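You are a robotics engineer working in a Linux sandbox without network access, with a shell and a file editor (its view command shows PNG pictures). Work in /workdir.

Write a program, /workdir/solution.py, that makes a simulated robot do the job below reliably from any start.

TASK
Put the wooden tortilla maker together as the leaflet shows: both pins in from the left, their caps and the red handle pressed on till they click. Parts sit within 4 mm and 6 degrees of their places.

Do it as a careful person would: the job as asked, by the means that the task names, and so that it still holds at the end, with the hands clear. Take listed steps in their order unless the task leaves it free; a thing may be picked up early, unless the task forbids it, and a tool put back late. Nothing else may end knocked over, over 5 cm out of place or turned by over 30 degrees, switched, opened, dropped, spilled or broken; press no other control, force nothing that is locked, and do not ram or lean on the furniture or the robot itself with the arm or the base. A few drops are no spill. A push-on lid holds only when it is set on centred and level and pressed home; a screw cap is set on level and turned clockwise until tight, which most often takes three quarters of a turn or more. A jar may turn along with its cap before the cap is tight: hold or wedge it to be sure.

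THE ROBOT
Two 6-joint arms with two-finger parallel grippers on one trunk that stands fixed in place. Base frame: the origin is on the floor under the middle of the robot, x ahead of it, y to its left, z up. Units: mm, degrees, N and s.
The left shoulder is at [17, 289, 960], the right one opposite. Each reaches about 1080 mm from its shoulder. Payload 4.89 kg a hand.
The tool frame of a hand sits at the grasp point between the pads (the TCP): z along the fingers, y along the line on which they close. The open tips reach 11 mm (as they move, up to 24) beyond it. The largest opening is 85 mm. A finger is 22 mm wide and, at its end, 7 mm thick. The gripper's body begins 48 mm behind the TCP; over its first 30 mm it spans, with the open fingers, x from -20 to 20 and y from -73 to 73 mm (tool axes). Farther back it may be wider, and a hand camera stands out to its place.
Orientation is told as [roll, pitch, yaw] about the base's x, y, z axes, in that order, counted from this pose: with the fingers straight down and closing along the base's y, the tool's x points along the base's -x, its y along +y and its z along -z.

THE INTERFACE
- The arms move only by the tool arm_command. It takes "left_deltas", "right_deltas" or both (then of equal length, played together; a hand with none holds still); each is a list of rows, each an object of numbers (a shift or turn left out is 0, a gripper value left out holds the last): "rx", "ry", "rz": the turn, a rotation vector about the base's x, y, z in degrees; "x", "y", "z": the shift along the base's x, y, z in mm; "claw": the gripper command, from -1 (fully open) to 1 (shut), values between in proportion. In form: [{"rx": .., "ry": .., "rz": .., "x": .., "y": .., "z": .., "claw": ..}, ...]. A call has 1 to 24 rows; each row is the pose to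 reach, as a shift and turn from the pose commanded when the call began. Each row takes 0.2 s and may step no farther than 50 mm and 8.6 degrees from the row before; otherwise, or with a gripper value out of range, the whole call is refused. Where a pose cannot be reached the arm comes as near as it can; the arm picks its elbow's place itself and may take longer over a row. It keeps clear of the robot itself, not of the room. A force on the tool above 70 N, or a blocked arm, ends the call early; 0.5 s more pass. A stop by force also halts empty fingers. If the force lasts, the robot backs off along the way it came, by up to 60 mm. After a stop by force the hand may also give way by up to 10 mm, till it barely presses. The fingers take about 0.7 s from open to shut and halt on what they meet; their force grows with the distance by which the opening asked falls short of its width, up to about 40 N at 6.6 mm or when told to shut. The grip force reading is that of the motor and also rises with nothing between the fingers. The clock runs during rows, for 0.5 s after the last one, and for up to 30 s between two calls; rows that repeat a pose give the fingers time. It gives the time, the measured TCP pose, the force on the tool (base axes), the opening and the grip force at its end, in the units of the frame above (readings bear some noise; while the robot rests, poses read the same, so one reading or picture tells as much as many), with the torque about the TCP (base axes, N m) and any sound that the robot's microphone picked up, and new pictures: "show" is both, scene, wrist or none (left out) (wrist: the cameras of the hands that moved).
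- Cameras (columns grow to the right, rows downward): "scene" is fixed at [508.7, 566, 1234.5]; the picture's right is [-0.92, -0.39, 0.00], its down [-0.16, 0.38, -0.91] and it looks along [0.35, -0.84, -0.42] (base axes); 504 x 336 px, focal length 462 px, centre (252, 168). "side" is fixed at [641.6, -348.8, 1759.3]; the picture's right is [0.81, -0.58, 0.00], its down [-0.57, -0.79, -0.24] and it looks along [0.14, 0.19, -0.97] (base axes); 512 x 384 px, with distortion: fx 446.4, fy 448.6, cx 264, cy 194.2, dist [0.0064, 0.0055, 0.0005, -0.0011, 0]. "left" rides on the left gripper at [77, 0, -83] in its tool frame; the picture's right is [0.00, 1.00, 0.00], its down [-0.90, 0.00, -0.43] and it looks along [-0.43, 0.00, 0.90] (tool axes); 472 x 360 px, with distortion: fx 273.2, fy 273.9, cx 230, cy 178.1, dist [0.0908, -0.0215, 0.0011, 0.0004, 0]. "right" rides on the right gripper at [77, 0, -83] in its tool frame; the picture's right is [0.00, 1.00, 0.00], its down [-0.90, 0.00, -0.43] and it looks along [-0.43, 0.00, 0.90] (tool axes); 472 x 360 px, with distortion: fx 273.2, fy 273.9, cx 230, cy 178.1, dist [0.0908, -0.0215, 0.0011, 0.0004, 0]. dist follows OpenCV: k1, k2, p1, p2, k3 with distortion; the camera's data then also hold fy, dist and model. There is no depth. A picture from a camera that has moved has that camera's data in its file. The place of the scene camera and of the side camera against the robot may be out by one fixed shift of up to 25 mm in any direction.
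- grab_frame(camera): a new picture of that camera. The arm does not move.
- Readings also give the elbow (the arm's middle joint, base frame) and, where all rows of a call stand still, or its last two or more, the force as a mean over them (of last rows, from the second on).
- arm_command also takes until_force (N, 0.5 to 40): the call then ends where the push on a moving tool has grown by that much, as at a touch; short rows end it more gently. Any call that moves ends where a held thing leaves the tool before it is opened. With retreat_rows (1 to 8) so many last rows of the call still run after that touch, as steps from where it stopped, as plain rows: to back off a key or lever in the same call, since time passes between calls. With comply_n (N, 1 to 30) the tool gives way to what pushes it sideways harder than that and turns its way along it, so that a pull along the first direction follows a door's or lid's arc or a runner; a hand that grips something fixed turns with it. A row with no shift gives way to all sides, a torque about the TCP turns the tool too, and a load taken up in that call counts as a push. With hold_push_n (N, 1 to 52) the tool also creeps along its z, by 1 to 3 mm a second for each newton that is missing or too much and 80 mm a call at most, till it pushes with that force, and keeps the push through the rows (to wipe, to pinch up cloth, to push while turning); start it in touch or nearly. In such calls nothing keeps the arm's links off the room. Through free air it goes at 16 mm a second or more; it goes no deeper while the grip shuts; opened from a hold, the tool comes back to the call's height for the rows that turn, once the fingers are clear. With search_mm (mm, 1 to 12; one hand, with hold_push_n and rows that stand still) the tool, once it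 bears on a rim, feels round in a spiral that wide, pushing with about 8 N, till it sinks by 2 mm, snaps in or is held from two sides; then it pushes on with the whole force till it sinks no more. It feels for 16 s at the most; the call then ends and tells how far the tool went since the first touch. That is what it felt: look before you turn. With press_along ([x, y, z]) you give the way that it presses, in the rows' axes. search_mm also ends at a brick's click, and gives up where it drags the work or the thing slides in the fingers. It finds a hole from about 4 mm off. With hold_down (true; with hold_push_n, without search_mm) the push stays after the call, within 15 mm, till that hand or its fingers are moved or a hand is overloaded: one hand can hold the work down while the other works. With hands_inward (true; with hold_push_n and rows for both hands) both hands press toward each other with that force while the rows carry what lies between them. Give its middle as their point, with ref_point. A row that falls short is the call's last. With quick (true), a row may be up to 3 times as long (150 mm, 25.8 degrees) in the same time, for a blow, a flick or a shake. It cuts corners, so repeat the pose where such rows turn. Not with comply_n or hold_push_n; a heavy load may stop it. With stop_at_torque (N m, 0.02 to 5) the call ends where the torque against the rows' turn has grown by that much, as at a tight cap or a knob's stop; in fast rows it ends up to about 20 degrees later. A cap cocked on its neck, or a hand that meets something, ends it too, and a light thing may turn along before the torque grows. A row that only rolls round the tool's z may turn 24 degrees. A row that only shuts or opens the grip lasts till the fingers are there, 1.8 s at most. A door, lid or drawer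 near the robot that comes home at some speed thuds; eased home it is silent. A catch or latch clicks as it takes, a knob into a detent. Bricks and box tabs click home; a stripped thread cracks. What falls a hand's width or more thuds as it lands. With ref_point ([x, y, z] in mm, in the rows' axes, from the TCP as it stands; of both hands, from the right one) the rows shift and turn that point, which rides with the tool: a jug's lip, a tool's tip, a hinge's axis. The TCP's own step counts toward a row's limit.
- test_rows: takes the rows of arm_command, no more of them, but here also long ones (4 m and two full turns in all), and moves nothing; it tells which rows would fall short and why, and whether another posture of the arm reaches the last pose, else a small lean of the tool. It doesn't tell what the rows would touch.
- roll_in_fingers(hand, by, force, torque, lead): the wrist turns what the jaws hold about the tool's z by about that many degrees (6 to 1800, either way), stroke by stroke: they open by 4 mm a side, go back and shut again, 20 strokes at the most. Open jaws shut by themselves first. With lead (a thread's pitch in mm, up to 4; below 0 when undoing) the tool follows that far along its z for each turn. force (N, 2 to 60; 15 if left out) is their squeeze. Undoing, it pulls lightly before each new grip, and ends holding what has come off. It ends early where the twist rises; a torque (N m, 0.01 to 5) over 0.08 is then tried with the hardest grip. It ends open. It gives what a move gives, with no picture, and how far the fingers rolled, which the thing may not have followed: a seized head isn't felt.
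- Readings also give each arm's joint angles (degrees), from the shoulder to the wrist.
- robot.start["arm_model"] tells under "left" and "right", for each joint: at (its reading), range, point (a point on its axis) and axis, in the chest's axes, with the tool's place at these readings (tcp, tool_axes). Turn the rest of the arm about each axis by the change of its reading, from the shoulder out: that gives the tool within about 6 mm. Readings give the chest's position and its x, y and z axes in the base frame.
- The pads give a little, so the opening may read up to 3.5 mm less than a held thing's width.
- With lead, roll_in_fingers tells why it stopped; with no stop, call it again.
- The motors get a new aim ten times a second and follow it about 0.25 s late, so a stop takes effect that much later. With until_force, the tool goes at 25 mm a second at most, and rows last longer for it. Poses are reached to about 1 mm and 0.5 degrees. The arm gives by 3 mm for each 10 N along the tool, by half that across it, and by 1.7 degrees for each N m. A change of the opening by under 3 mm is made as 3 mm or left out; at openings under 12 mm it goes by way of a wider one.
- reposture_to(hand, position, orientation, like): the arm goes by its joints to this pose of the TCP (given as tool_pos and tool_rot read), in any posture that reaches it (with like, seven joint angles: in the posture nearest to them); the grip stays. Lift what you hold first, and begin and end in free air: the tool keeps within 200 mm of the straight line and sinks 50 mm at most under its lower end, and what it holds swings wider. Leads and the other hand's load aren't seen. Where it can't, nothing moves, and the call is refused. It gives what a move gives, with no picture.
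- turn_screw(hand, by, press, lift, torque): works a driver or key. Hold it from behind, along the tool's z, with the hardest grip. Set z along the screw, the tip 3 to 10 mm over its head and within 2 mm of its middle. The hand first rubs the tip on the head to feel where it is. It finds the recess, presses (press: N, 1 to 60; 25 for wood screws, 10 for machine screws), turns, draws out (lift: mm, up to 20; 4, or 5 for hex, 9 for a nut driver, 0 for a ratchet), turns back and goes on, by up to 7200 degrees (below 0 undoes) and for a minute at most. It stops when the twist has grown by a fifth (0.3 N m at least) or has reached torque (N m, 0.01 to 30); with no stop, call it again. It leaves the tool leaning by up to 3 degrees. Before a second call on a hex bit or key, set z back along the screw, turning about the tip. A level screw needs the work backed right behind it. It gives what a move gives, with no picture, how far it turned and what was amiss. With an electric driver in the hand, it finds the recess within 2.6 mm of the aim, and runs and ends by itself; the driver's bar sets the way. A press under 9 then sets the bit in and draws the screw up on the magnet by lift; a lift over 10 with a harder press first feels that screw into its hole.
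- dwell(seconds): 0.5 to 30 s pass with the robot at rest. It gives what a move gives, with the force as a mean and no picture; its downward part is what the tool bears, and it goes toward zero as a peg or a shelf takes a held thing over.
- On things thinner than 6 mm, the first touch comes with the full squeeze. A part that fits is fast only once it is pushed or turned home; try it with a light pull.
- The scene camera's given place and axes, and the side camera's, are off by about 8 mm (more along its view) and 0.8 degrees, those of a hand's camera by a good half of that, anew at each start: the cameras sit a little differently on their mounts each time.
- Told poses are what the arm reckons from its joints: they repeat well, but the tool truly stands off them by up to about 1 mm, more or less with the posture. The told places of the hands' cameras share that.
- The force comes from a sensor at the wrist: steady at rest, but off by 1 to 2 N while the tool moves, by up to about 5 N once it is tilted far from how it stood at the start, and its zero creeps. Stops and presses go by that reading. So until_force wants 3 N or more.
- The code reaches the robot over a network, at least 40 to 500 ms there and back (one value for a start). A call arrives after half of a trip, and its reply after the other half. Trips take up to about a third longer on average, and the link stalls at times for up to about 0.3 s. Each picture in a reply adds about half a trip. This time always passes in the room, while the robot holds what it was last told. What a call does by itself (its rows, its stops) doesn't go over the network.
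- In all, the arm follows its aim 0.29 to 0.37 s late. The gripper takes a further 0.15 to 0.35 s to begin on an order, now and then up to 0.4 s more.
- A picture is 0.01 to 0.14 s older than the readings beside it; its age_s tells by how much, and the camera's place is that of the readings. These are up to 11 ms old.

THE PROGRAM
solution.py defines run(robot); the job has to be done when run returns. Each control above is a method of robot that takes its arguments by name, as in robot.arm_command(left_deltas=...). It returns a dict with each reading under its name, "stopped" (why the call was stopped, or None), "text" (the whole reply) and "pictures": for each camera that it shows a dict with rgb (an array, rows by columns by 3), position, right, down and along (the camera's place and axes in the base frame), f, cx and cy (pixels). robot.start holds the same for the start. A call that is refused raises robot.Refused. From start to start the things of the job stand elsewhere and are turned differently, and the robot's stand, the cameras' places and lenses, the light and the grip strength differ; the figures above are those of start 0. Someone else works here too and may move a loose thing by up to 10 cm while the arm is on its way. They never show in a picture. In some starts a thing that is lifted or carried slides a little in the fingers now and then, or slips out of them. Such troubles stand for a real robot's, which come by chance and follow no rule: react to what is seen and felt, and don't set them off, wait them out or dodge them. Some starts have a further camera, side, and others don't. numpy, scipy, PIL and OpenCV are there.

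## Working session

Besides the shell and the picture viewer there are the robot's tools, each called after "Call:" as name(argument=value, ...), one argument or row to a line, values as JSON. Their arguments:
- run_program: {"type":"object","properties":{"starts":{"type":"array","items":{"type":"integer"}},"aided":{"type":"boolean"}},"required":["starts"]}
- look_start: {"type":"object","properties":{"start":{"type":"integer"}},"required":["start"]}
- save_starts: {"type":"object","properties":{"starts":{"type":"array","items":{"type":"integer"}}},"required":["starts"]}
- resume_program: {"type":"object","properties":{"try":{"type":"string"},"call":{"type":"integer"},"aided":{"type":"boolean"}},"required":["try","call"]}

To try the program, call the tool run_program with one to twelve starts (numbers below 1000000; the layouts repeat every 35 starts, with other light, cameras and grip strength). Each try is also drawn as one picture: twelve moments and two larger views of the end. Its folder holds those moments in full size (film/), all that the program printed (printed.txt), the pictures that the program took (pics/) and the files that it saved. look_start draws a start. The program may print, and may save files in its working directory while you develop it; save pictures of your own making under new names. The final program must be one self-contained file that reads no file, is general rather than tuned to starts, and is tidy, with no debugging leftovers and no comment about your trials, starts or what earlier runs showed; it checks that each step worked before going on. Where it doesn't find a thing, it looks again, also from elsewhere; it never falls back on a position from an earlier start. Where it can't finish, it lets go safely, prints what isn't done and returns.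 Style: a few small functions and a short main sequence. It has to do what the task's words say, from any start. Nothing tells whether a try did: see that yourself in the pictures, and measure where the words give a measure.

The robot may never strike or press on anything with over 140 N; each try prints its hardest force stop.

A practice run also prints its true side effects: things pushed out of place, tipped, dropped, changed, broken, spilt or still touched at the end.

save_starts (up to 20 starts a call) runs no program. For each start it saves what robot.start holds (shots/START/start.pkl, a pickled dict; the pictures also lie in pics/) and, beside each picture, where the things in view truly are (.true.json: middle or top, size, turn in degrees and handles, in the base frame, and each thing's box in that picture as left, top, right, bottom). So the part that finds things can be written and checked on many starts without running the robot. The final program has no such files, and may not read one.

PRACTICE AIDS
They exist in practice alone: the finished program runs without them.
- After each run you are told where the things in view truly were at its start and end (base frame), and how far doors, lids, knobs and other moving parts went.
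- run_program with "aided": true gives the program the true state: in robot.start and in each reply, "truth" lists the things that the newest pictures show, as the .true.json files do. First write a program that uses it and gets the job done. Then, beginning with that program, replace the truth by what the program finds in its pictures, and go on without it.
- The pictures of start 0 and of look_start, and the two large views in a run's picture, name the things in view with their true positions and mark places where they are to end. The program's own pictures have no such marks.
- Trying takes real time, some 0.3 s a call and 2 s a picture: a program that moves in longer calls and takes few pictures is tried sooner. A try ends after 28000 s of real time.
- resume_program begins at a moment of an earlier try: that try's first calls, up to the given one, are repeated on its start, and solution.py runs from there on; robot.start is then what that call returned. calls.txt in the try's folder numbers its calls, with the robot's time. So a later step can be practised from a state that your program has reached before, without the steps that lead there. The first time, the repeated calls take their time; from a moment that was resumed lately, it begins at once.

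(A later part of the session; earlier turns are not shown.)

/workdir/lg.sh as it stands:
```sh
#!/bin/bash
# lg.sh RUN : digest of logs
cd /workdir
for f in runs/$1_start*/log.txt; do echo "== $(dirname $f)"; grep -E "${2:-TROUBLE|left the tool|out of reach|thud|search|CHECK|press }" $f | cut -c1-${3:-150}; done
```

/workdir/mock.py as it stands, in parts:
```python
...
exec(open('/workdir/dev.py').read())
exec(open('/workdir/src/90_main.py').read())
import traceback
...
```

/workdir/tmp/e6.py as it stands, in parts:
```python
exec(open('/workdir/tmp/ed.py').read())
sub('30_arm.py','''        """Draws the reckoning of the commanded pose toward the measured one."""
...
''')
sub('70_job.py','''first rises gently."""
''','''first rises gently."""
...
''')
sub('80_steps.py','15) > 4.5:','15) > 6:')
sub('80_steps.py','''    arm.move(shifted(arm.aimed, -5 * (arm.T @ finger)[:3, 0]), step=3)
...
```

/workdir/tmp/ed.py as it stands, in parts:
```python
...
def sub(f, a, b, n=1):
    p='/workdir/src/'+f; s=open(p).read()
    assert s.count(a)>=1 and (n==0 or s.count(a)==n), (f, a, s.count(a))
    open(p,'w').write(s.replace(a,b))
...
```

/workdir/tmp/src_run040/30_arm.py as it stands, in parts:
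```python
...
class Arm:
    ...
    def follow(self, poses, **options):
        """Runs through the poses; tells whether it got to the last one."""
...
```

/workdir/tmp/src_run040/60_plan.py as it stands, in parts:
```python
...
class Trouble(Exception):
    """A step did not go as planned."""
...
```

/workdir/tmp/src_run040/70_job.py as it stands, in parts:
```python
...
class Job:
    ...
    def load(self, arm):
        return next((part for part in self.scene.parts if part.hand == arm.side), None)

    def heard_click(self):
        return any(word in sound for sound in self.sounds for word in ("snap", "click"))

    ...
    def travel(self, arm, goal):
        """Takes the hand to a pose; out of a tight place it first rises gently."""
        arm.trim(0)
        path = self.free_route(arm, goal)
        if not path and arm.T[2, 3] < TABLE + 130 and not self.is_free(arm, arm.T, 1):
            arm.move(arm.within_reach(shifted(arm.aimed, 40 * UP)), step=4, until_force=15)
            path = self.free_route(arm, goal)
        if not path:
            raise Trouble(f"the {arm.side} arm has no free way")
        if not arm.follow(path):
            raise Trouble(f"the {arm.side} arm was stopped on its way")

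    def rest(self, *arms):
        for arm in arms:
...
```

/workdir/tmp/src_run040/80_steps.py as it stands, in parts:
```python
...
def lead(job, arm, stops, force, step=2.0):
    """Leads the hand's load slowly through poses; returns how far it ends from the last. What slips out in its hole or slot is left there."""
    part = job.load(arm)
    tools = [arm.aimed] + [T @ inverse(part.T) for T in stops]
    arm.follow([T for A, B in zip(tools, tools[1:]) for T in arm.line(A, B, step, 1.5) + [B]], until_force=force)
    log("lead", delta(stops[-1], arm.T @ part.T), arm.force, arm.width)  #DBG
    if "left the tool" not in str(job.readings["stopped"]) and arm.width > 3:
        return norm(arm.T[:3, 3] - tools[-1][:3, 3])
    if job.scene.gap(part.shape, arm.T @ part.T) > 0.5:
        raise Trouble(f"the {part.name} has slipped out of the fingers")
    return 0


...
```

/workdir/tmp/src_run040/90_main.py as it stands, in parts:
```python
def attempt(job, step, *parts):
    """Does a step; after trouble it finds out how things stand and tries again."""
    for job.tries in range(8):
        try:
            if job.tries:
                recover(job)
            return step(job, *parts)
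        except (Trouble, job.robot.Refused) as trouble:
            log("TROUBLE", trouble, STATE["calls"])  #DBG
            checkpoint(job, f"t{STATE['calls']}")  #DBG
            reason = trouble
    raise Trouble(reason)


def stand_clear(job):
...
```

Call:
run_program(
  starts=[124,125,126,127,128,129,130,131,132,133,134,135],
)

```text
start 124: the program ran to its end; ended at 759 s after 300 calls; force stops 0; side effects: none; picture: runs/040_start124/film.png
truly, at the start (base frame, mm): bottom board middle [843.0, -296.0, 788.0], turned -88.0 degrees; top board middle [887.0, -73.0, 757.0], turned 95.0 degrees; pressure block middle [708.0, -14.0, 751.0], turned 81.0 degrees; wooden lever middle [882.0, -429.0, 752.0], turned -90.0 degrees; long pin middle [688.0, -262.0, 747.0], turned 97.0 degrees; short pin middle [892.0, -522.0, 747.0], turned 96.0 degrees; pin cap middle [706.0, -417.0, 749.0], turned 169.0 degrees; pin cap middle [815.0, -485.0, 749.0], turned 136.0 degrees; lever handle middle [812.0, -559.0, 754.0], turned 168.0 degrees; red tape gun middle [816.0, 164.0, 769.0], turned 10.0 degrees
truly, at the end (base frame, mm): bottom board middle [779.0, -246.0, 788.0], turned -90.0 degrees; top board middle [761.0, -246.0, 782.0], turned -90.0 degrees; pressure block middle [758.0, -247.0, 795.0], turned -90.0 degrees; wooden lever middle [773.0, -246.0, 819.0], turned -90.0 degrees; long pin middle [678.0, -245.0, 777.0], turned 0.0 degrees; short pin middle [873.0, -245.0, 819.0], turned -1.0 degrees; pin cap middle [678.0, -335.0, 777.0], turned 0.0 degrees; pin cap middle [873.0, -287.0, 819.0], turned -179.0 degrees; lever handle middle [656.0, -245.0, 819.0], turned 88.0 degrees; brown carton back bottom flap middle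 [692.0, 392.0, 751.0], turned to 0.0 degrees (shut 90.0, open 0.0); brown carton right bottom flap middle [696.0, 355.0, 744.0], turned to -0.0 degrees (shut 90.0, open 0.0); brown carton back wall middle [782.0, 392.0, 751.0], turned to 178.0 degrees (shut 90.0, open 0.0); brown carton right wall middle [782.0, 354.0, 744.0], turned to 2.0 degrees (shut 90.0, open 0.0); red tape gun middle [816.0, 164.0, 769.0], turned 10.0 degrees; brown carton right top flap middle [868.0, 355.0, 744.0], turned to -0.0 degrees (shut 90.0, open 0.0)
truly, parts that move: brown carton back bottom flap turns from 90 (shut) to 0 (open) degrees: 0 at the start, 0 to 0 on the way, 0 at the end; brown carton right bottom flap turns from 90 (shut) to 0 (open) degrees: -0 at the start, -0 to -0 on the way, -0 at the end; brown carton back wall turns from 90 (shut) to 0 (open) degrees: 178 at the start, 178 to 178 on the way, 178 at the end; brown carton right wall turns from 90 (shut) to 0 (open) degrees: 2 at the start, 2 to 2 on the way, 2 at the end; brown carton right top flap turns from 90 (shut) to 0 (open) degrees: -0 at the start, -0 to -0 on the way, -0 at the end; brown carton front bottom flap turns from 90 (shut) to 0 (open) degrees: 0 at the start, 0 to 0 on the way, 0 at the end; brown carton left bottom flap turns from 90 (shut) to 0 (open) degrees: 0 at the start, 0 to 0 on the way, 0 at the end; brown carton back top flap turns from 90 (shut) to 0 (open) degrees: 0 at the start, 0 to 0 on the way, 0 at the end
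The tortilla maker is put together.

start 125: the program ran to its end; ended at 690 s after 294 calls; force stops 0; side effects: none; picture: runs/040_start125/film.png
truly, at the start (base frame, mm): bottom board middle [829.0, -221.0, 788.0], turned -82.0 degrees; top board middle [841.0, 0.0, 757.0], turned 110.0 degrees; pressure block middle [654.0, 61.0, 751.0], turned -91.0 degrees; wooden lever middle [842.0, -378.0, 752.0], turned -88.0 degrees; long pin middle [656.0, -208.0, 747.0], turned 92.0 degrees; short pin middle [916.0, -470.0, 747.0], turned 120.0 degrees; pin cap middle [662.0, -387.0, 749.0], turned 178.0 degrees; pin cap middle [702.0, -390.0, 749.0], turned -159.0 degrees; lever handle middle [708.0, -453.0, 754.0], turned -170.0 degrees
truly, at the end (base frame, mm): bottom board middle [831.0, -221.0, 788.0], turned -82.0 degrees; top board middle [814.0, -224.0, 782.0], turned -82.0 degrees; pressure block middle [811.0, -224.0, 795.0], turned -82.0 degrees; wooden lever middle [826.0, -222.0, 819.0], turned -82.0 degrees; long pin middle [732.0, -235.0, 777.0], turned -172.0 degrees; short pin middle [925.0, -206.0, 819.0], turned 8.0 degrees; pin cap middle [931.0, -248.0, 819.0], turned -168.0 degrees; pin cap middle [745.0, -324.0, 777.0], turned -172.0 degrees; lever handle middle [710.0, -238.0, 819.0], turned 82.0 degrees; brown carton back bottom flap middle [692.0, 443.0, 751.0], turned to 0.0 degrees (shut 90.0, open 0.0); brown carton right wall middle [782.0, 405.0, 744.0], turned to 2.0 degrees (shut 90.0, open 0.0); brown carton back wall middle [782.0, 443.0, 751.0], turned to 178.0 degrees (shut 90.0, open 0.0); red tape gun middle [816.0, 214.0, 769.0], turned 10.0 degrees; brown carton front bottom flap middle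 [692.0, 597.0, 742.0], turned to 0.0 degrees (shut 90.0, open 0.0)
truly, parts that move: brown carton right bottom flap turns from 90 (shut) to 0 (open) degrees: -0 at the start, -0 to -0 on the way, -0 at the end; brown carton back bottom flap turns from 90 (shut) to 0 (open) degrees: 0 at the start, 0 to 0 on the way, 0 at the end; brown carton right wall turns from 90 (shut) to 0 (open) degrees: 2 at the start, 2 to 2 on the way, 2 at the end; brown carton back wall turns from 90 (shut) to 0 (open) degrees: 178 at the start, 178 to 178 on the way, 178 at the end; brown carton front bottom flap turns from 90 (shut) to 0 (open) degrees: 0 at the start, 0 to 0 on the way, 0 at the end; brown carton right top flap turns from 90 (shut) to 0 (open) degrees: -0 at the start, -0 to -0 on the way, -0 at the end; brown carton back top flap turns from 90 (shut) to 0 (open) degrees: 0 at the start, 0 to 0 on the way, 0 at the end
The tortilla maker is put together.

start 126: the program ran to its end; ended at 761 s after 318 calls; force stops 0; side effects: none; picture: runs/040_start126/film.png
truly, at the start (base frame, mm): bottom board middle [838.0, -208.0, 788.0], turned -92.0 degrees; top board middle [904.0, -27.0, 757.0], turned -90.0 degrees; pressure block middle [748.0, -45.0, 751.0], turned 125.0 degrees; wooden lever middle [814.0, -347.0, 752.0], turned -98.0 degrees; long pin middle [681.0, -178.0, 747.0], turned 93.0 degrees; short pin middle [918.0, -462.0, 747.0], turned 74.0 degrees; pin cap middle [649.0, -343.0, 749.0], turned 175.0 degrees; pin cap middle [779.0, -433.0, 749.0], turned -172.0 degrees; lever handle middle [733.0, -425.0, 754.0], turned 173.0 degrees; red tape gun middle [816.0, 214.0, 769.0], turned 10.0 degrees; brown carton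 right bottom flap middle [696.0, 405.0, 744.0], turned to -0.0 degrees (shut 90.0, open 0.0)
truly, at the end (base frame, mm): bottom board middle [802.0, -205.0, 788.0], turned -92.0 degrees; top board middle [784.0, -205.0, 782.0], turned -92.0 degrees; pressure block middle [782.0, -205.0, 795.0], turned 88.0 degrees; wooden lever middle [797.0, -205.0, 819.0], turned -92.0 degrees; long pin middle [702.0, -202.0, 777.0], turned -2.0 degrees; short pin middle [897.0, -207.0, 819.0], turned -2.0 degrees; pin cap middle [896.0, -249.0, 819.0], turned 178.0 degrees; pin cap middle [700.0, -292.0, 777.0], turned -2.0 degrees; lever handle middle [680.0, -202.0, 819.0], turned -82.0 degrees; brown carton right bottom flap middle [696.0, 405.0, 744.0], turned to -0.0 degrees (shut 90.0, open 0.0); brown carton back bottom flap middle [692.0, 443.0, 751.0], turned to 0.0 degrees (shut 90.0, open 0.0); brown carton right wall middle [782.0, 405.0, 744.0], turned to 2.0 degrees (shut 90.0, open 0.0); brown carton back wall middle [782.0, 443.0, 751.0], turned to 178.0 degrees (shut 90.0, open 0.0); red tape gun middle [816.0, 214.0, 769.0], turned 10.0 degrees
truly, parts that move: brown carton right bottom flap turns from 90 (shut) to 0 (open) degrees: -0 at the start, -0 to -0 on the way, -0 at the end; brown carton back bottom flap turns from 90 (shut) to 0 (open) degrees: 0 at the start, 0 to 0 on the way, 0 at the end; brown carton right wall turns from 90 (shut) to 0 (open) degrees: 2 at the start, 2 to 2 on the way, 2 at the end; brown carton back wall turns from 90 (shut) to 0 (open) degrees: 178 at the start, 178 to 178 on the way, 178 at the end; brown carton right top flap turns from 90 (shut) to 0 (open) degrees: -0 at the start, -0 to -0 on the way, -0 at the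 end; brown carton back top flap turns from 90 (shut) to 0 (open) degrees: 0 at the start, 0 to 0 on the way, 0 at the end
[91] the bottom board is no longer where it was 28
The tortilla maker is put together.

start 127: the program ran to its end; ended at 698 s after 288 calls; force stops 0; side effects: none; picture: runs/040_start127/film.png
truly, at the start (base frame, mm): bottom board middle [819.0, -231.0, 788.0], turned -98.0 degrees; top board middle [922.0, 4.0, 757.0], turned -94.0 degrees; pressure block middle [695.0, 28.0, 751.0], turned -97.0 degrees; wooden lever middle [869.0, -375.0, 752.0], turned -92.0 degrees; long pin middle [652.0, -163.0, 747.0], turned 81.0 degrees; short pin middle [886.0, -497.0, 747.0], turned 115.0 degrees; pin cap middle [637.0, -357.0, 749.0], turned 161.0 degrees; pin cap middle [727.0, -461.0, 749.0], turned 152.0 degrees; lever handle middle [685.0, -413.0, 754.0], turned -178.0 degrees; red tape gun middle [816.0, 214.0, 769.0], turned 10.0 degrees
truly, at the end (base frame, mm): bottom board middle [805.0, -201.0, 788.0], turned -93.0 degrees; top board middle [787.0, -201.0, 782.0], turned -93.0 degrees; pressure block middle [785.0, -201.0, 795.0], turned 87.0 degrees; wooden lever middle [800.0, -202.0, 819.0], turned -93.0 degrees; long pin middle [705.0, -196.0, 777.0], turned -3.0 degrees; short pin middle [899.0, -205.0, 819.0], turned -3.0 degrees; pin cap middle [701.0, -286.0, 777.0], turned 43.0 degrees; pin cap middle [897.0, -247.0, 819.0], turned -3.0 degrees; lever handle middle [683.0, -196.0, 819.0], turned -72.0 degrees; brown carton right bottom flap middle [696.0, 405.0, 744.0], turned to -0.0 degrees (shut 90.0, open 0.0); brown carton back bottom flap middle [692.0, 443.0, 751.0], turned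 to 0.0 degrees (shut 90.0, open 0.0); brown carton right wall middle [782.0, 405.0, 744.0], turned to 2.0 degrees (shut 90.0, open 0.0); brown carton back wall middle [782.0, 443.0, 751.0], turned to 178.0 degrees (shut 90.0, open 0.0); red tape gun middle [816.0, 214.0, 769.0], turned 10.0 degrees
truly, parts that move: brown carton right bottom flap turns from 90 (shut) to 0 (open) degrees: -0 at the start, -0 to -0 on the way, -0 at the end; brown carton back bottom flap turns from 90 (shut) to 0 (open) degrees: 0 at the start, 0 to 0 on the way, 0 at the end; brown carton right wall turns from 90 (shut) to 0 (open) degrees: 2 at the start, 2 to 2 on the way, 2 at the end; brown carton back wall turns from 90 (shut) to 0 (open) degrees: 178 at the start, 178 to 178 on the way, 178 at the end; brown carton right top flap turns from 90 (shut) to 0 (open) degrees: -0 at the start, -0 to -0 on the way, -0 at the end; brown carton back top flap turns from 90 (shut) to 0 (open) degrees: 0 at the start, 0 to 0 on the way, 0 at the end
The tortilla maker is put together.

start 128: the program ran to its end; ended at 698 s after 290 calls; force stops 0; side effects: none; picture: runs/040_start128/film.png
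truly, at the start (base frame, mm): bottom board middle [866.0, -255.0, 788.0], turned -89.0 degrees; top board middle [864.0, -48.0, 757.0], turned -14.0 degrees; pressure block middle [709.0, -109.0, 751.0], turned 95.0 degrees; wooden lever middle [885.0, -412.0, 752.0], turned -87.0 degrees; long pin middle [647.0, -146.0, 747.0], turned 92.0 degrees; short pin middle [959.0, -508.0, 747.0], turned 123.0 degrees; pin cap middle [707.0, -453.0, 749.0], turned 132.0 degrees; pin cap middle [870.0, -458.0, 749.0], turned 161.0 degrees; lever handle middle [797.0, -571.0, 754.0], turned 175.0 degrees
truly, at the end (base frame, mm): bottom board middle [805.0, -207.0, 788.0], turned -90.0 degrees; top board middle [787.0, -207.0, 782.0], turned -90.0 degrees; pressure block middle [785.0, -208.0, 795.0], turned 90.0 degrees; wooden lever middle [800.0, -207.0, 819.0], turned -90.0 degrees; long pin middle [705.0, -206.0, 777.0], turned 0.0 degrees; short pin middle [899.0, -206.0, 819.0], turned 0.0 degrees; pin cap middle [704.0, -296.0, 777.0], turned 0.0 degrees; pin cap middle [899.0, -248.0, 819.0], turned -180.0 degrees; lever handle middle [682.0, -207.0, 819.0], turned -81.0 degrees; brown carton back bottom flap middle [692.0, 393.0, 751.0], turned to 0.0 degrees (shut 90.0, open 0.0); brown carton right bottom flap middle [696.0, 355.0, 744.0], turned to -0.0 degrees (shut 90.0, open 0.0); brown carton back wall middle [782.0, 393.0, 751.0], turned to 178.0 degrees (shut 90.0, open 0.0); brown carton right wall middle [782.0, 355.0, 744.0], turned to 2.0 degrees (shut 90.0, open 0.0); brown carton front bottom flap middle [692.0, 547.0, 742.0], turned to 0.0 degrees (shut 90.0, open 0.0); brown carton left bottom flap middle [696.0, 585.0, 748.0], turned to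 0.0 degrees (shut 90.0, open 0.0); red tape gun middle [816.0, 164.0, 769.0], turned 10.0 degrees
truly, parts that move: brown carton back bottom flap turns from 90 (shut) to 0 (open) degrees: 0 at the start, 0 to 0 on the way, 0 at the end; brown carton right bottom flap turns from 90 (shut) to 0 (open) degrees: -0 at the start, -0 to -0 on the way, -0 at the end; brown carton back wall turns from 90 (shut) to 0 (open) degrees: 178 at the start, 178 to 178 on the way, 178 at the end; brown carton right wall turns from 90 (shut) to 0 (open) degrees: 2 at the start, 2 to 2 on the way, 2 at the end; brown carton front bottom flap turns from 90 (shut) to 0 (open) degrees: 0 at the start, 0 to 0 on the way, 0 at the end; brown carton left bottom flap turns from 90 (shut) to 0 (open) degrees: 0 at the start, 0 to 0 on the way, 0 at the end; brown carton right top flap turns from 90 (shut) to 0 (open) degrees: -0 at the start, -0 to -0 on the way, -0 at the end; brown carton back top flap turns from 90 (shut) to 0 (open) degrees: 0 at the start, 0 to 0 on the way, 0 at the end
The tortilla maker is put together.

start 129: the program ran to its end; ended at 740 s after 283 calls; force stops 0; side effects: none; picture: runs/040_start129/film.png
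truly, at the start (base frame, mm): bottom board middle [832.0, -220.0, 788.0], turned -85.0 degrees; top board middle [950.0, 5.0, 757.0], turned 178.0 degrees; pressure block middle [771.0, 44.0, 751.0], turned 138.0 degrees; wooden lever middle [889.0, -344.0, 752.0], turned -86.0 degrees; long pin middle [642.0, -144.0, 747.0], turned 93.0 degrees; short pin middle [959.0, -452.0, 747.0], turned 59.0 degrees; pin cap middle [668.0, -371.0, 749.0], turned 178.0 degrees; pin cap middle [784.0, -483.0, 749.0], turned -164.0 degrees; lever handle middle [728.0, -467.0, 754.0], turned 147.0 degrees
truly, at the end (base frame, mm): bottom board middle [837.0, -226.0, 788.0], turned -87.0 degrees; top board middle [819.0, -228.0, 782.0], turned -87.0 degrees; pressure block middle [817.0, -227.0, 795.0], turned 93.0 degrees; wooden lever middle [832.0, -226.0, 819.0], turned -87.0 degrees; long pin middle [737.0, -230.0, 777.0], turned -177.0 degrees; short pin middle [931.0, -220.0, 819.0], turned 3.0 degrees; pin cap middle [742.0, -320.0, 777.0], turned -177.0 degrees; pin cap middle [934.0, -262.0, 819.0], turned -176.0 degrees; lever handle middle [715.0, -232.0, 819.0], turned -63.0 degrees; brown carton right bottom flap middle [696.0, 405.0, 744.0], turned to -0.0 degrees (shut 90.0, open 0.0); brown carton back bottom flap middle [692.0, 443.0, 751.0], turned to 0.0 degrees (shut 90.0, open 0.0); brown carton right wall middle [782.0, 405.0, 744.0], turned to 2.0 degrees (shut 90.0, open 0.0); brown carton back wall middle [782.0, 443.0, 751.0], turned to 178.0 degrees (shut 90.0, open 0.0); red tape gun middle [816.0, 214.0, 769.0], turned 10.0 degrees; brown carton front bottom flap middle [692.0, 597.0, 742.0], turned to 0.0 degrees (shut 90.0, open 0.0)
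truly, parts that move: brown carton right bottom flap turns from 90 (shut) to 0 (open) degrees: -0 at the start, -0 to -0 on the way, -0 at the end; brown carton back bottom flap turns from 90 (shut) to 0 (open) degrees: 0 at the start, 0 to 0 on the way, 0 at the end; brown carton right wall turns from 90 (shut) to 0 (open) degrees: 2 at the start, 2 to 2 on the way, 2 at the end; brown carton back wall turns from 90 (shut) to 0 (open) degrees: 178 at the start, 178 to 178 on the way, 178 at the end; brown carton front bottom flap turns from 90 (shut) to 0 (open) degrees: 0 at the start, 0 to 0 on the way, 0 at the end; brown carton right top flap turns from 90 (shut) to 0 (open) degrees: -0 at the start, -0 to -0 on the way, -0 at the end; brown carton back top flap turns from 90 (shut) to 0 (open) degrees: 0 at the start, 0 to 0 on the way, 0 at the end
The tortilla maker is put together.

start 130: the program ran to its end; ended at 800 s after 304 calls; force stops 0; side effects: none; picture: runs/040_start130/film.png
truly, at the start (base frame, mm): bottom board middle [908.0, -239.0, 788.0], turned -97.0 degrees; top board middle [960.0, -7.0, 757.0], turned -73.0 degrees; pressure block middle [770.0, -18.0, 751.0], turned 78.0 degrees; wooden lever middle [896.0, -365.0, 752.0], turned -88.0 degrees; long pin middle [702.0, -136.0, 747.0], turned 95.0 degrees; short pin middle [980.0, -443.0, 747.0], turned 66.0 degrees; pin cap middle [710.0, -318.0, 749.0], turned 179.0 degrees; pin cap middle [886.0, -418.0, 749.0], turned 166.0 degrees; lever handle middle [783.0, -443.0, 754.0], turned 162.0 degrees
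truly, at the end (base frame, mm): bottom board middle [828.0, -138.0, 788.0], turned -91.0 degrees; top board middle [810.0, -139.0, 782.0], turned -91.0 degrees; pressure block middle [808.0, -139.0, 795.0], turned -91.0 degrees; wooden lever middle [823.0, -139.0, 819.0], turned -91.0 degrees; long pin middle [728.0, -135.0, 777.0], turned -1.0 degrees; short pin middle [923.0, -139.0, 819.0], turned -2.0 degrees; pin cap middle [726.0, -226.0, 777.0], turned -1.0 degrees; pin cap middle [922.0, -181.0, 819.0], turned 179.0 degrees; lever handle middle [706.0, -136.0, 819.0], turned -90.0 degrees; brown carton right bottom flap middle [746.0, 405.0, 744.0], turned to -0.0 degrees (shut 90.0, open 0.0); brown carton back bottom flap middle [742.0, 443.0, 751.0], turned to 0.0 degrees (shut 90.0, open 0.0); brown carton right wall middle [832.0, 405.0, 744.0], turned to 2.0 degrees (shut 90.0, open 0.0); brown carton back wall middle [832.0, 443.0, 751.0], turned to 178.0 degrees (shut 90.0, open 0.0)
truly, parts that move: brown carton right bottom flap turns from 90 (shut) to 0 (open) degrees: -0 at the start, -0 to -0 on the way, -0 at the end; brown carton back bottom flap turns from 90 (shut) to 0 (open) degrees: 0 at the start, 0 to 0 on the way, 0 at the end; brown carton right wall turns from 90 (shut) to 0 (open) degrees: 2 at the start, 2 to 2 on the way, 2 at the end; brown carton back wall turns from 90 (shut) to 0 (open) degrees: 178 at the start, 178 to 178 on the way, 178 at the end; brown carton right top flap turns from 90 (shut) to 0 (open) degrees: -0 at the start, -0 to -0 on the way, -0 at the end; brown carton back top flap turns from 90 (shut) to 0 (open) degrees: 0 at the start, 0 to 0 on the way, 0 at the end
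The tortilla maker is put together.

start 131: the program ran to its end; ended at 821 s after 340 calls; force stops 0; side effects: none; picture: runs/040_start131/film.png
truly, at the start (base frame, mm): bottom board middle [938.0, -235.0, 788.0], turned 90.0 degrees; top board middle [919.0, 1.0, 757.0], turned 177.0 degrees; pressure block middle [756.0, 32.0, 751.0], turned 42.0 degrees; wooden lever middle [961.0, -363.0, 752.0], turned -93.0 degrees; long pin middle [712.0, -172.0, 747.0], turned 91.0 degrees; short pin middle [942.0, -486.0, 747.0], turned 102.0 degrees; pin cap middle [821.0, -437.0, 749.0], turned -177.0 degrees; pin cap middle [872.0, -494.0, 749.0], turned 179.0 degrees; lever handle middle [700.0, -439.0, 754.0], turned -155.0 degrees
truly, at the end (base frame, mm): bottom board middle [832.0, -145.0, 788.0], turned -92.0 degrees; top board middle [814.0, -145.0, 782.0], turned -92.0 degrees; pressure block middle [812.0, -145.0, 795.0], turned -92.0 degrees; wooden lever middle [827.0, -145.0, 819.0], turned -92.0 degrees; long pin middle [732.0, -141.0, 777.0], turned 178.0 degrees; short pin middle [927.0, -146.0, 819.0], turned -2.0 degrees; pin cap middle [729.0, -231.0, 777.0], turned 178.0 degrees; pin cap middle [926.0, -188.0, 819.0], turned -11.0 degrees; lever handle middle [710.0, -142.0, 819.0], turned -76.0 degrees; brown carton right bottom flap middle [746.0, 405.0, 744.0], turned to -0.0 degrees (shut 90.0, open 0.0); brown carton back bottom flap middle [742.0, 442.0, 751.0], turned to 0.0 degrees (shut 90.0, open 0.0); brown carton right wall middle [832.0, 404.0, 744.0], turned to 2.0 degrees (shut 90.0, open 0.0); brown carton back wall middle [832.0, 442.0, 751.0], turned to 178.0 degrees (shut 90.0, open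 0.0)
truly, parts that move: brown carton right bottom flap turns from 90 (shut) to 0 (open) degrees: -0 at the start, -0 to -0 on the way, -0 at the end; brown carton back bottom flap turns from 90 (shut) to 0 (open) degrees: 0 at the start, 0 to 0 on the way, 0 at the end; brown carton right wall turns from 90 (shut) to 0 (open) degrees: 2 at the start, 2 to 2 on the way, 2 at the end; brown carton back wall turns from 90 (shut) to 0 (open) degrees: 178 at the start, 178 to 178 on the way, 178 at the end; brown carton right top flap turns from 90 (shut) to 0 (open) degrees: -0 at the start, -0 to -0 on the way, -0 at the end; brown carton back top flap turns from 90 (shut) to 0 (open) degrees: 0 at the start, 0 to 0 on the way, 0 at the end
The tortilla maker is put together.

start 132: the program ran to its end; ended at 749 s after 292 calls; force stops 0; side effects: none; picture: runs/040_start132/film.png
truly, at the start (base frame, mm): bottom board middle [893.0, -222.0, 788.0], turned -86.0 degrees; top board middle [872.0, 10.0, 757.0], turned 4.0 degrees; pressure block middle [715.0, -12.0, 751.0], turned 54.0 degrees; wooden lever middle [882.0, -367.0, 752.0], turned -95.0 degrees; long pin middle [715.0, -184.0, 747.0], turned 92.0 degrees; short pin middle [963.0, -472.0, 747.0], turned 76.0 degrees; pin cap middle [818.0, -413.0, 749.0], turned 161.0 degrees; pin cap middle [758.0, -420.0, 749.0], turned 133.0 degrees; lever handle middle [706.0, -407.0, 754.0], turned 169.0 degrees
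truly, at the end (base frame, mm): bottom board middle [832.0, -144.0, 788.0], turned -89.0 degrees; top board middle [814.0, -145.0, 782.0], turned -89.0 degrees; pressure block middle [812.0, -145.0, 795.0], turned -89.0 degrees; wooden lever middle [827.0, -144.0, 819.0], turned -89.0 degrees; long pin middle [732.0, -145.0, 777.0], turned 1.0 degrees; short pin middle [927.0, -141.0, 819.0], turned 1.0 degrees; pin cap middle [733.0, -235.0, 777.0], turned 1.0 degrees; pin cap middle [927.0, -183.0, 819.0], turned -179.0 degrees; lever handle middle [710.0, -147.0, 819.0], turned -88.0 degrees; brown carton right bottom flap middle [746.0, 405.0, 744.0], turned to -0.0 degrees (shut 90.0, open 0.0); brown carton back bottom flap middle [742.0, 443.0, 751.0], turned to 0.0 degrees (shut 90.0, open 0.0); brown carton right wall middle [832.0, 405.0, 744.0], turned to 2.0 degrees (shut 90.0, open 0.0); brown carton back wall middle [832.0, 443.0, 751.0], turned to 178.0 degrees (shut 90.0, open 0.0)
truly, parts that move: brown carton right bottom flap turns from 90 (shut) to 0 (open) degrees: -0 at the start, -0 to -0 on the way, -0 at the end; brown carton back bottom flap turns from 90 (shut) to 0 (open) degrees: 0 at the start, 0 to 0 on the way, 0 at the end; brown carton right wall turns from 90 (shut) to 0 (open) degrees: 2 at the start, 2 to 2 on the way, 2 at the end; brown carton back wall turns from 90 (shut) to 0 (open) degrees: 178 at the start, 178 to 178 on the way, 178 at the end; brown carton right top flap turns from 90 (shut) to 0 (open) degrees: -0 at the start, -0 to -0 on the way, -0 at the end; brown carton back top flap turns from 90 (shut) to 0 (open) degrees: 0 at the start, 0 to 0 on the way, 0 at the end
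The tortilla maker is put together.

start 133: the program ran to its end; ended at 777 s after 299 calls; force stops 0; side effects: none; picture: runs/040_start133/film.png
truly, at the start (base frame, mm): bottom board middle [946.0, -218.0, 788.0], turned -101.0 degrees; top board middle [957.0, -5.0, 757.0], turned -85.0 degrees; pressure block middle [774.0, 56.0, 751.0], turned 149.0 degrees; wooden lever middle [941.0, -377.0, 752.0], turned -93.0 degrees; long pin middle [760.0, -152.0, 747.0], turned 77.0 degrees; short pin middle [1033.0, -477.0, 747.0], turned 76.0 degrees; pin cap middle [735.0, -286.0, 749.0], turned 172.0 degrees; pin cap middle [861.0, -432.0, 749.0], turned 166.0 degrees; lever handle middle [766.0, -427.0, 754.0], turned -160.0 degrees
truly, at the end (base frame, mm): bottom board middle [883.0, -121.0, 788.0], turned -78.0 degrees; top board middle [865.0, -125.0, 782.0], turned -78.0 degrees; pressure block middle [863.0, -126.0, 795.0], turned 102.0 degrees; wooden lever middle [878.0, -122.0, 819.0], turned -78.0 degrees; long pin middle [784.0, -140.0, 777.0], turned 12.0 degrees; short pin middle [975.0, -100.0, 819.0], turned 12.0 degrees; pin cap middle [803.0, -229.0, 777.0], turned 12.0 degrees; pin cap middle [984.0, -141.0, 819.0], turned -129.0 degrees; lever handle middle [763.0, -146.0, 819.0], turned 91.0 degrees; brown carton right bottom flap middle [796.0, 405.0, 744.0], turned to -0.0 degrees (shut 90.0, open 0.0); brown carton back bottom flap middle [792.0, 443.0, 751.0], turned to 0.0 degrees (shut 90.0, open 0.0)
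truly, parts that move: brown carton right bottom flap turns from 90 (shut) to 0 (open) degrees: -0 at the start, -0 to -0 on the way, -0 at the end; brown carton back bottom flap turns from 90 (shut) to 0 (open) degrees: 0 at the start, 0 to 0 on the way, 0 at the end; brown carton right wall turns from 90 (shut) to 0 (open) degrees: 2 at the start, 2 to 2 on the way, 2 at the end; brown carton right top flap turns from 90 (shut) to 0 (open) degrees: -0 at the start, -0 to -0 on the way, -0 at the end; brown carton back top flap turns from 90 (shut) to 0 (open) degrees: 0 at the start, 0 to 0 on the way, 0 at the end; brown carton back wall turns from 90 (shut) to 0 (open) degrees: 178 at the start, 178 to 178 on the way, 178 at the end
The tortilla maker is put together.

start 134: the program ran to its end; ended at 828 s after 291 calls; force stops 0; side effects: none; picture: runs/040_start134/film.png
truly, at the start (base frame, mm): bottom board middle [868.0, -220.0, 788.0], turned -96.0 degrees; top board middle [923.0, 0.0, 757.0], turned -89.0 degrees; pressure block middle [727.0, 8.0, 751.0], turned 12.0 degrees; wooden lever middle [903.0, -362.0, 752.0], turned -98.0 degrees; long pin middle [698.0, -165.0, 747.0], turned 100.0 degrees; short pin middle [1035.0, -460.0, 747.0], turned 69.0 degrees; pin cap middle [764.0, -416.0, 749.0], turned 159.0 degrees; pin cap middle [968.0, -460.0, 749.0], turned -162.0 degrees; lever handle middle [697.0, -444.0, 754.0], turned -162.0 degrees
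truly, at the end (base frame, mm): bottom board middle [831.0, -140.0, 788.0], turned -90.0 degrees; top board middle [812.0, -140.0, 782.0], turned -90.0 degrees; pressure block middle [810.0, -140.0, 795.0], turned -90.0 degrees; wooden lever middle [825.0, -140.0, 819.0], turned -90.0 degrees; long pin middle [730.0, -139.0, 777.0], turned 180.0 degrees; short pin middle [925.0, -139.0, 819.0], turned 0.0 degrees; pin cap middle [730.0, -229.0, 777.0], turned 180.0 degrees; pin cap middle [925.0, -181.0, 819.0], turned 0.0 degrees; lever handle middle [708.0, -140.0, 819.0], turned -84.0 degrees; brown carton right bottom flap middle [746.0, 405.0, 744.0], turned to -0.0 degrees (shut 90.0, open 0.0); brown carton back bottom flap middle [742.0, 443.0, 751.0], turned to 0.0 degrees (shut 90.0, open 0.0); brown carton right wall middle [832.0, 405.0, 744.0], turned to 2.0 degrees (shut 90.0, open 0.0); brown carton back wall middle [832.0, 443.0, 751.0], turned to 178.0 degrees (shut 90.0, open 0.0)
truly, parts that move: brown carton right bottom flap turns from 90 (shut) to 0 (open) degrees: -0 at the start, -0 to -0 on the way, -0 at the end; brown carton back bottom flap turns from 90 (shut) to 0 (open) degrees: 0 at the start, 0 to 0 on the way, 0 at the end; brown carton right wall turns from 90 (shut) to 0 (open) degrees: 2 at the start, 2 to 2 on the way, 2 at the end; brown carton back wall turns from 90 (shut) to 0 (open) degrees: 178 at the start, 178 to 178 on the way, 178 at the end; brown carton right top flap turns from 90 (shut) to 0 (open) degrees: -0 at the start, -0 to -0 on the way, -0 at the end; brown carton back top flap turns from 90 (shut) to 0 (open) degrees: 0 at the start, 0 to 0 on the way, 0 at the end
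The tortilla maker is put together.

start 135: the program ran to its end; ended at 838 s after 313 calls; force stops 0; side effects: none; picture: runs/040_start135/film.png
truly, at the start (base frame, mm): bottom board middle [938.0, -272.0, 788.0], turned -73.0 degrees; top board middle [975.0, -36.0, 757.0], turned -99.0 degrees; pressure block middle [805.0, -56.0, 751.0], turned 177.0 degrees; wooden lever middle [869.0, -422.0, 752.0], turned -86.0 degrees; long pin middle [763.0, -266.0, 747.0], turned 91.0 degrees; short pin middle [982.0, -512.0, 747.0], turned 93.0 degrees; pin cap middle [753.0, -471.0, 749.0], turned -172.0 degrees; pin cap middle [840.0, -483.0, 749.0], turned 130.0 degrees; lever handle middle [879.0, -577.0, 754.0], turned -171.0 degrees
truly, at the end (base frame, mm): bottom board middle [832.0, -144.0, 788.0], turned -91.0 degrees; top board middle [814.0, -145.0, 782.0], turned -91.0 degrees; pressure block middle [812.0, -145.0, 795.0], turned 89.0 degrees; wooden lever middle [827.0, -145.0, 819.0], turned -91.0 degrees; long pin middle [732.0, -143.0, 777.0], turned 180.0 degrees; short pin middle [926.0, -144.0, 819.0], turned -1.0 degrees; pin cap middle [926.0, -186.0, 819.0], turned 180.0 degrees; pin cap middle [731.0, -233.0, 777.0], turned 179.0 degrees; lever handle middle [710.0, -144.0, 819.0], turned -90.0 degrees; brown carton back bottom flap middle [742.0, 392.0, 751.0], turned to 0.0 degrees (shut 90.0, open 0.0); brown carton right bottom flap middle [746.0, 355.0, 744.0], turned to -0.0 degrees (shut 90.0, open 0.0); brown carton back wall middle [832.0, 392.0, 751.0], turned to 178.0 degrees (shut 90.0, open 0.0); brown carton right wall middle [832.0, 354.0, 744.0], turned to 2.0 degrees (shut 90.0, open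 0.0)
truly, parts that move: brown carton back bottom flap turns from 90 (shut) to 0 (open) degrees: 0 at the start, 0 to 0 on the way, 0 at the end; brown carton right bottom flap turns from 90 (shut) to 0 (open) degrees: -0 at the start, -0 to -0 on the way, -0 at the end; brown carton back wall turns from 90 (shut) to 0 (open) degrees: 178 at the start, 178 to 178 on the way, 178 at the end; brown carton right wall turns from 90 (shut) to 0 (open) degrees: 2 at the start, 2 to 2 on the way, 2 at the end; brown carton front bottom flap turns from 90 (shut) to 0 (open) degrees: 0 at the start, 0 to 0 on the way, 0 at the end; brown carton right top flap turns from 90 (shut) to 0 (open) degrees: -0 at the start, -0 to -0 on the way, -0 at the end; brown carton left bottom flap turns from 90 (shut) to 0 (open) degrees: 0 at the start, 0 to 0 on the way, 0 at the end; brown carton back top flap turns from 90 (shut) to 0 (open) degrees: 0 at the start, 0 to 0 on the way, 0 at the end
The tortilla maker is put together.
```

```bash
cd /workdir && cat > tmp/chk.py <<'E'
# stdin lines: start yaw  base top block lever long short cap(long) cap(short) handle (x y each)
import sys,numpy as np
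want=np.array([(-18,0),(-20,0),(-5,0),(-100,1),(94,1),(-100,-89),(94,-41),(-122,0)])
for l in sys.stdin:
    v=list(map(float,l.split()));a=np.radians(v[1]+90);P=np.array(v[2:]).reshape(-1,2)
    d=(P[1:]-P[0])@np.array([[np.cos(a),-np.sin(a)],[np.sin(a),np.cos(a)]])-want
    print(int(v[0]),np.hypot(*d.T).round(1),'max',np.hypot(*d.T).max().round(1))
E
python3 tmp/chk.py <<'E'
124 -90 779 -246 761 -246 758 -247 773 -246 678 -245 873 -245 678 -335 873 -287 656 -245
125 -82 831 -221 814 -224 811 -224 826 -222 732 -235 925 -206 745 -324 931 -248 710 -238
126 -92 802 -205 784 -205 782 -205 797 -205 702 -202 897 -207 700 -292 896 -249 680 -202
127 -93 805 -201 787 -201 785 -201 800 -202 705 -196 899 -205 701 -286 897 -247 683 -196
128 -90 805 -207 787 -207 785 -208 800 -207 705 -206 899 -206 704 -296 899 -248 682 -207
129 -87 837 -226 819 -228 817 -227 832 -226 737 -230 931 -220 742 -320 934 -262 715 -232
130 -91 828 -138 810 -139 808 -139 823 -139 728 -135 923 -139 726 -226 922 -181 706 -136
131 -92 832 -145 814 -145 812 -145 827 -145 732 -141 927 -146 729 -231 926 -188 710 -142
132 -89 832 -144 814 -145 812 -145 827 -144 732 -145 927 -141 733 -235 927 -183 710 -147
133 -78 883 -121 865 -125 863 -126 878 -122 784 -140 975 -100 803 -229 984 -141 763 -146
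134 -90 831 -140 812 -140 810 -140 825 -140 730 -139 925 -139 730 -229 925 -181 708 -140
135 -91 832 -144 814 -145 812 -145 827 -145 732 -143 926 -144 731 -233 926 -186 710 -144
E
./lg.sh 040 "TROUBLE|left the tool|out of reach|thud|seek" 150; grep -c "heard: snap" runs/040_*/log.txt | tr '\n' ' '; grep -h " press " runs/0[34]*/log.txt | awk '{print $3}' | sort -n | uniq -c
```

```text
124 [0.  1.4 1.  1.  0.  1.  0.  1.4] max 1.4
125 [1.  0.3 0.3 1.1 1.4 1.1 1.3 0.2] max 1.4
126 [0.6 0.7 0.2 1.5 1.1 1.9 1.5 1.3] max 1.9
127 [0.9 1.  1.3 1.2 0.1 1.5 0.3 1.4] max 1.5
128 [0. 1. 0. 0. 0. 1. 0. 1.] max 1.0
129 [1.1 0.1 0.3 0.2 0.2 0.2 1.  0.4] max 1.1
130 [1.3 1.3 1.1 0.3 1.1 0.9 0.8 0.1] max 1.3
131 [0.6 0.7 0.2 0.5 1.6 0.5 1.9 1.3] max 1.9
132 [0.7 0.7 0.1 0.3 1.1 0.6 0.5 0.9] max 1.1
133 [0.5 0.9 0.1 1.3 0.5 0.7 0.8 0.8] max 1.3
134 [1. 1. 1. 1. 0. 1. 0. 1.] max 1.0
135 [1.3 1.3 1.1 1.7 0.6 1.8 1.  2.1] max 2.1
== runs/040_start124
== runs/040_start125
== runs/040_start126
[91] TROUBLE the bottom board is no longer where it was 28
[103] seek (57.6 -24.1 0.0 | 0.0 0.0 -0.2)
== runs/040_start127
== runs/040_start128
== runs/040_start129
== runs/040_start130
== runs/040_start131
== runs/040_start132
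== runs/040_start133
== runs/040_start134
== runs/040_start135
runs/040_start124/log.txt:3 runs/040_start125/log.txt:3 runs/040_start126/log.txt:3 runs/040_start127/log.txt:3 runs/040_start128/log.txt:3 runs/040_start129/log.txt:3 runs/040_start130/log.txt:3 runs/040_start131/log.txt:3 runs/040_start132/log.txt:3 runs/040_start133/log.txt:3 runs/040_start134/log.txt:3 runs/040_start135/log.txt:3      14 5.0
     59 7.5
     55 10.0
     55 12.5
      9 15.0
```

View /workdir/runs/040_start131/film.png

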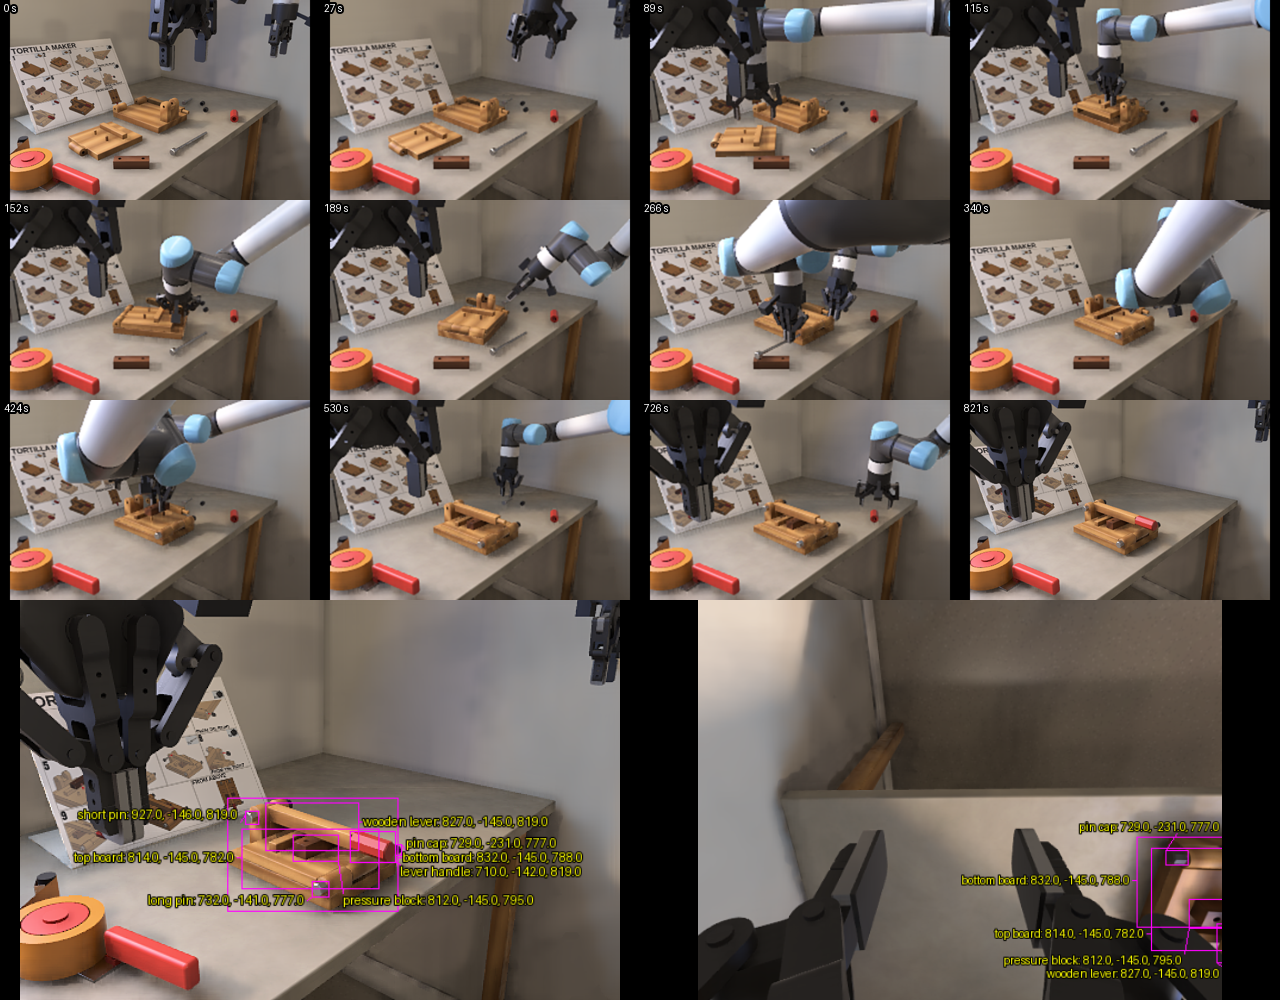

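```bash
cd /workdir && python3 - <<'E'
exec(open('tmp/ed.py').read())
sub('90_main.py','''            reason = trouble
    raise Trouble(reason)
''','''            reason = trouble
            print(f"An attempt has failed: {reason}.")
    raise Trouble(reason)
''',1)
sub('70_job.py','''        if not arm.follow(path):
            raise Trouble(f"the {arm.side} arm was stopped on its way")
''','''        if not arm.follow(path):
            lost = self.has_lost(arm) and self.load(arm)
            raise Trouble(f"the {lost.name} has slipped out of the fingers" if lost else f"the {arm.side} arm was stopped on its way")
''',1)
sub('70_job.py','''    def heard_click(self):''','''    def has_lost(self, arm):
        return "left the tool" in str(self.readings["stopped"]) or arm.width <= 3

    def heard_click(self):''',1)
sub('80_steps.py','''    if "left the tool" not in str(job.readings["stopped"]) and arm.width > 3:
''','''    if not job.has_lost(arm):
''',1)
E
awk 'length>140 && !/#DBG$/ {print FILENAME":"FNR": "$0}' src/[1-9]0*.py src/45*.py
```

```text
src/20_parts.py:38:     prisms = [box(14.5, 176, -79, 79, 0, 19), Prism(1, -30, 30, ring(0, 12, 11.9)), box(6, 14.5, -30, 30, 0, 19), box(117, 133, -60, 60, 19, 34.5)]
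src/20_parts.py:44:     prisms = [box(-185.3, -7.4, -11.3, 11.3, -11.6, 11.6), Prism(eye_axis, -11.6, 11.6, ring(0, 0, 11.6)), Prism(0, -211, -185.3, ring(0, 0, 6.9))]
src/20_parts.py:67:     "tipped block": Shape([box(-11.5, 11.5, -45.9, 45.9, 0, 27.6)], [rim(0, s * 11.5, s, y, 13.8, 4.6) for y in (30, -30) for s in (1, -1)], spacing=3),
src/40_vision.py:33:         links = [(half, tip - 36), (half + 26, tip - 32), (half + 33, tip - 45), (half / 3 + 61, -65), (half / 3 + 61, -88), (0, -88), (0, -55)]
src/40_vision.py:141:         return found * (offsets[j] + 0.25 * (before - after) / np.minimum(before - 2 * peak + after, -1e-6)), found * np.clip((peak - 3) / 9, 0, 1)
src/50_find.py:221:         self.parts = [Body(kind, None) for kind in ("bottom board", "top board", "lever", "handle", "block", "cap", "cap", "long pin", "short pin")]
src/50_find.py:251:         """Sets the pose of a part, or takes it away if the part is missed. What was left half mounted stays so unless it shows elsewhere."""
src/60_plan.py:20:     "lever": [((x, 0, 0), 0, 24, 8, abs(x + 75) / 3) for x in (-75, -100, -50, -130, -160)] + [((-5, 0, 0), 0, 24, 8, NO_LIFT), ((-204, 0, 0), 0, 14, 8, NO_LIFT)],
src/60_plan.py:21:     "long pin": [((x, 0, 0), 0, 8, room, abs(105 - x) / 2 + 9 * (4.5 - room)) for x in (105, 85, 60, 25, 150) for room in (4.5, 2.8)] + [BY_HEAD],
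src/60_plan.py:46:     """The hand's poses on a part, the best first. Leaning pads take a short dowel or a thin pin with their lowest corner, which bears little."""
src/60_plan.py:108:         if all(arm.slack(tool) > 6 * margin for tool in tools) and all(hand_fits(scene, tool, min(85, grip.width + 10), 2 * margin - 1, scene.group(part)) for tool in tools):
src/60_plan.py:132:             cost = grip.cost + 1.5 * norm(turn_between(pose(), take[0])) + 10 * abs(put[1, 2]) + abs(grip.width + 22 - take[1]) + 400 / (slack + 15)
src/60_plan.py:165:     """How to take a part, with grips up to a cost, to its stops on a host, and where to lay it down between two grips; if there is a way."""
src/60_plan.py:207:     """The best of these grips on a part and the poses through which it slides to a goal, if any. Shuffling it lengthwise eases the twist on the grip."""
src/60_plan.py:213:         stops = [lying(part.kind, *v) for a, b in zip(corners, corners[1:]) for v in np.linspace(a, b, int(np.ceil(norm((b - a) / (10, 10, 5)))) + 1)[1:]]
src/60_plan.py:249:     ways = (ways_to_push(scene, arm, [contact @ pose(-before), contact @ pose(25)], width, reserve, [part]) for arm, (contact, before, width) in zip(arms, works))
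src/70_job.py:7:     "right": [(790, -150, 1000, 0, 30), (640, -330, 1030, -12, 0), (860, -330, 990, 5, -30), (860, -520, 990, 0, 25), (640, -560, 1030, -12, -20)],
src/70_job.py:124:             if hand_fits(self.scene, T, 85, 20) and not any(s.hides(apply(inverse(U), [target]), apply(inverse(U), eye))[0] for s, U in screens):
src/80_steps.py:100:     """Leads the hand's load slowly through poses; returns how far it ends from the last. What slips out in its hole or slot is left there."""
src/80_steps.py:236:     """Finds how a part sits in the hand. A thin pin is easily mistaken for a line behind it: if it seems to have slid, it is shown at two more heights."""
src/80_steps.py:446:             pose(0, -2.3, below), pose(0, -1.5, below - 3), pose(-to_stop, 0, below - 6), pose(-to_stop, 0, 1), pose(0.4 * to_stop, 0, -0.5)]
```

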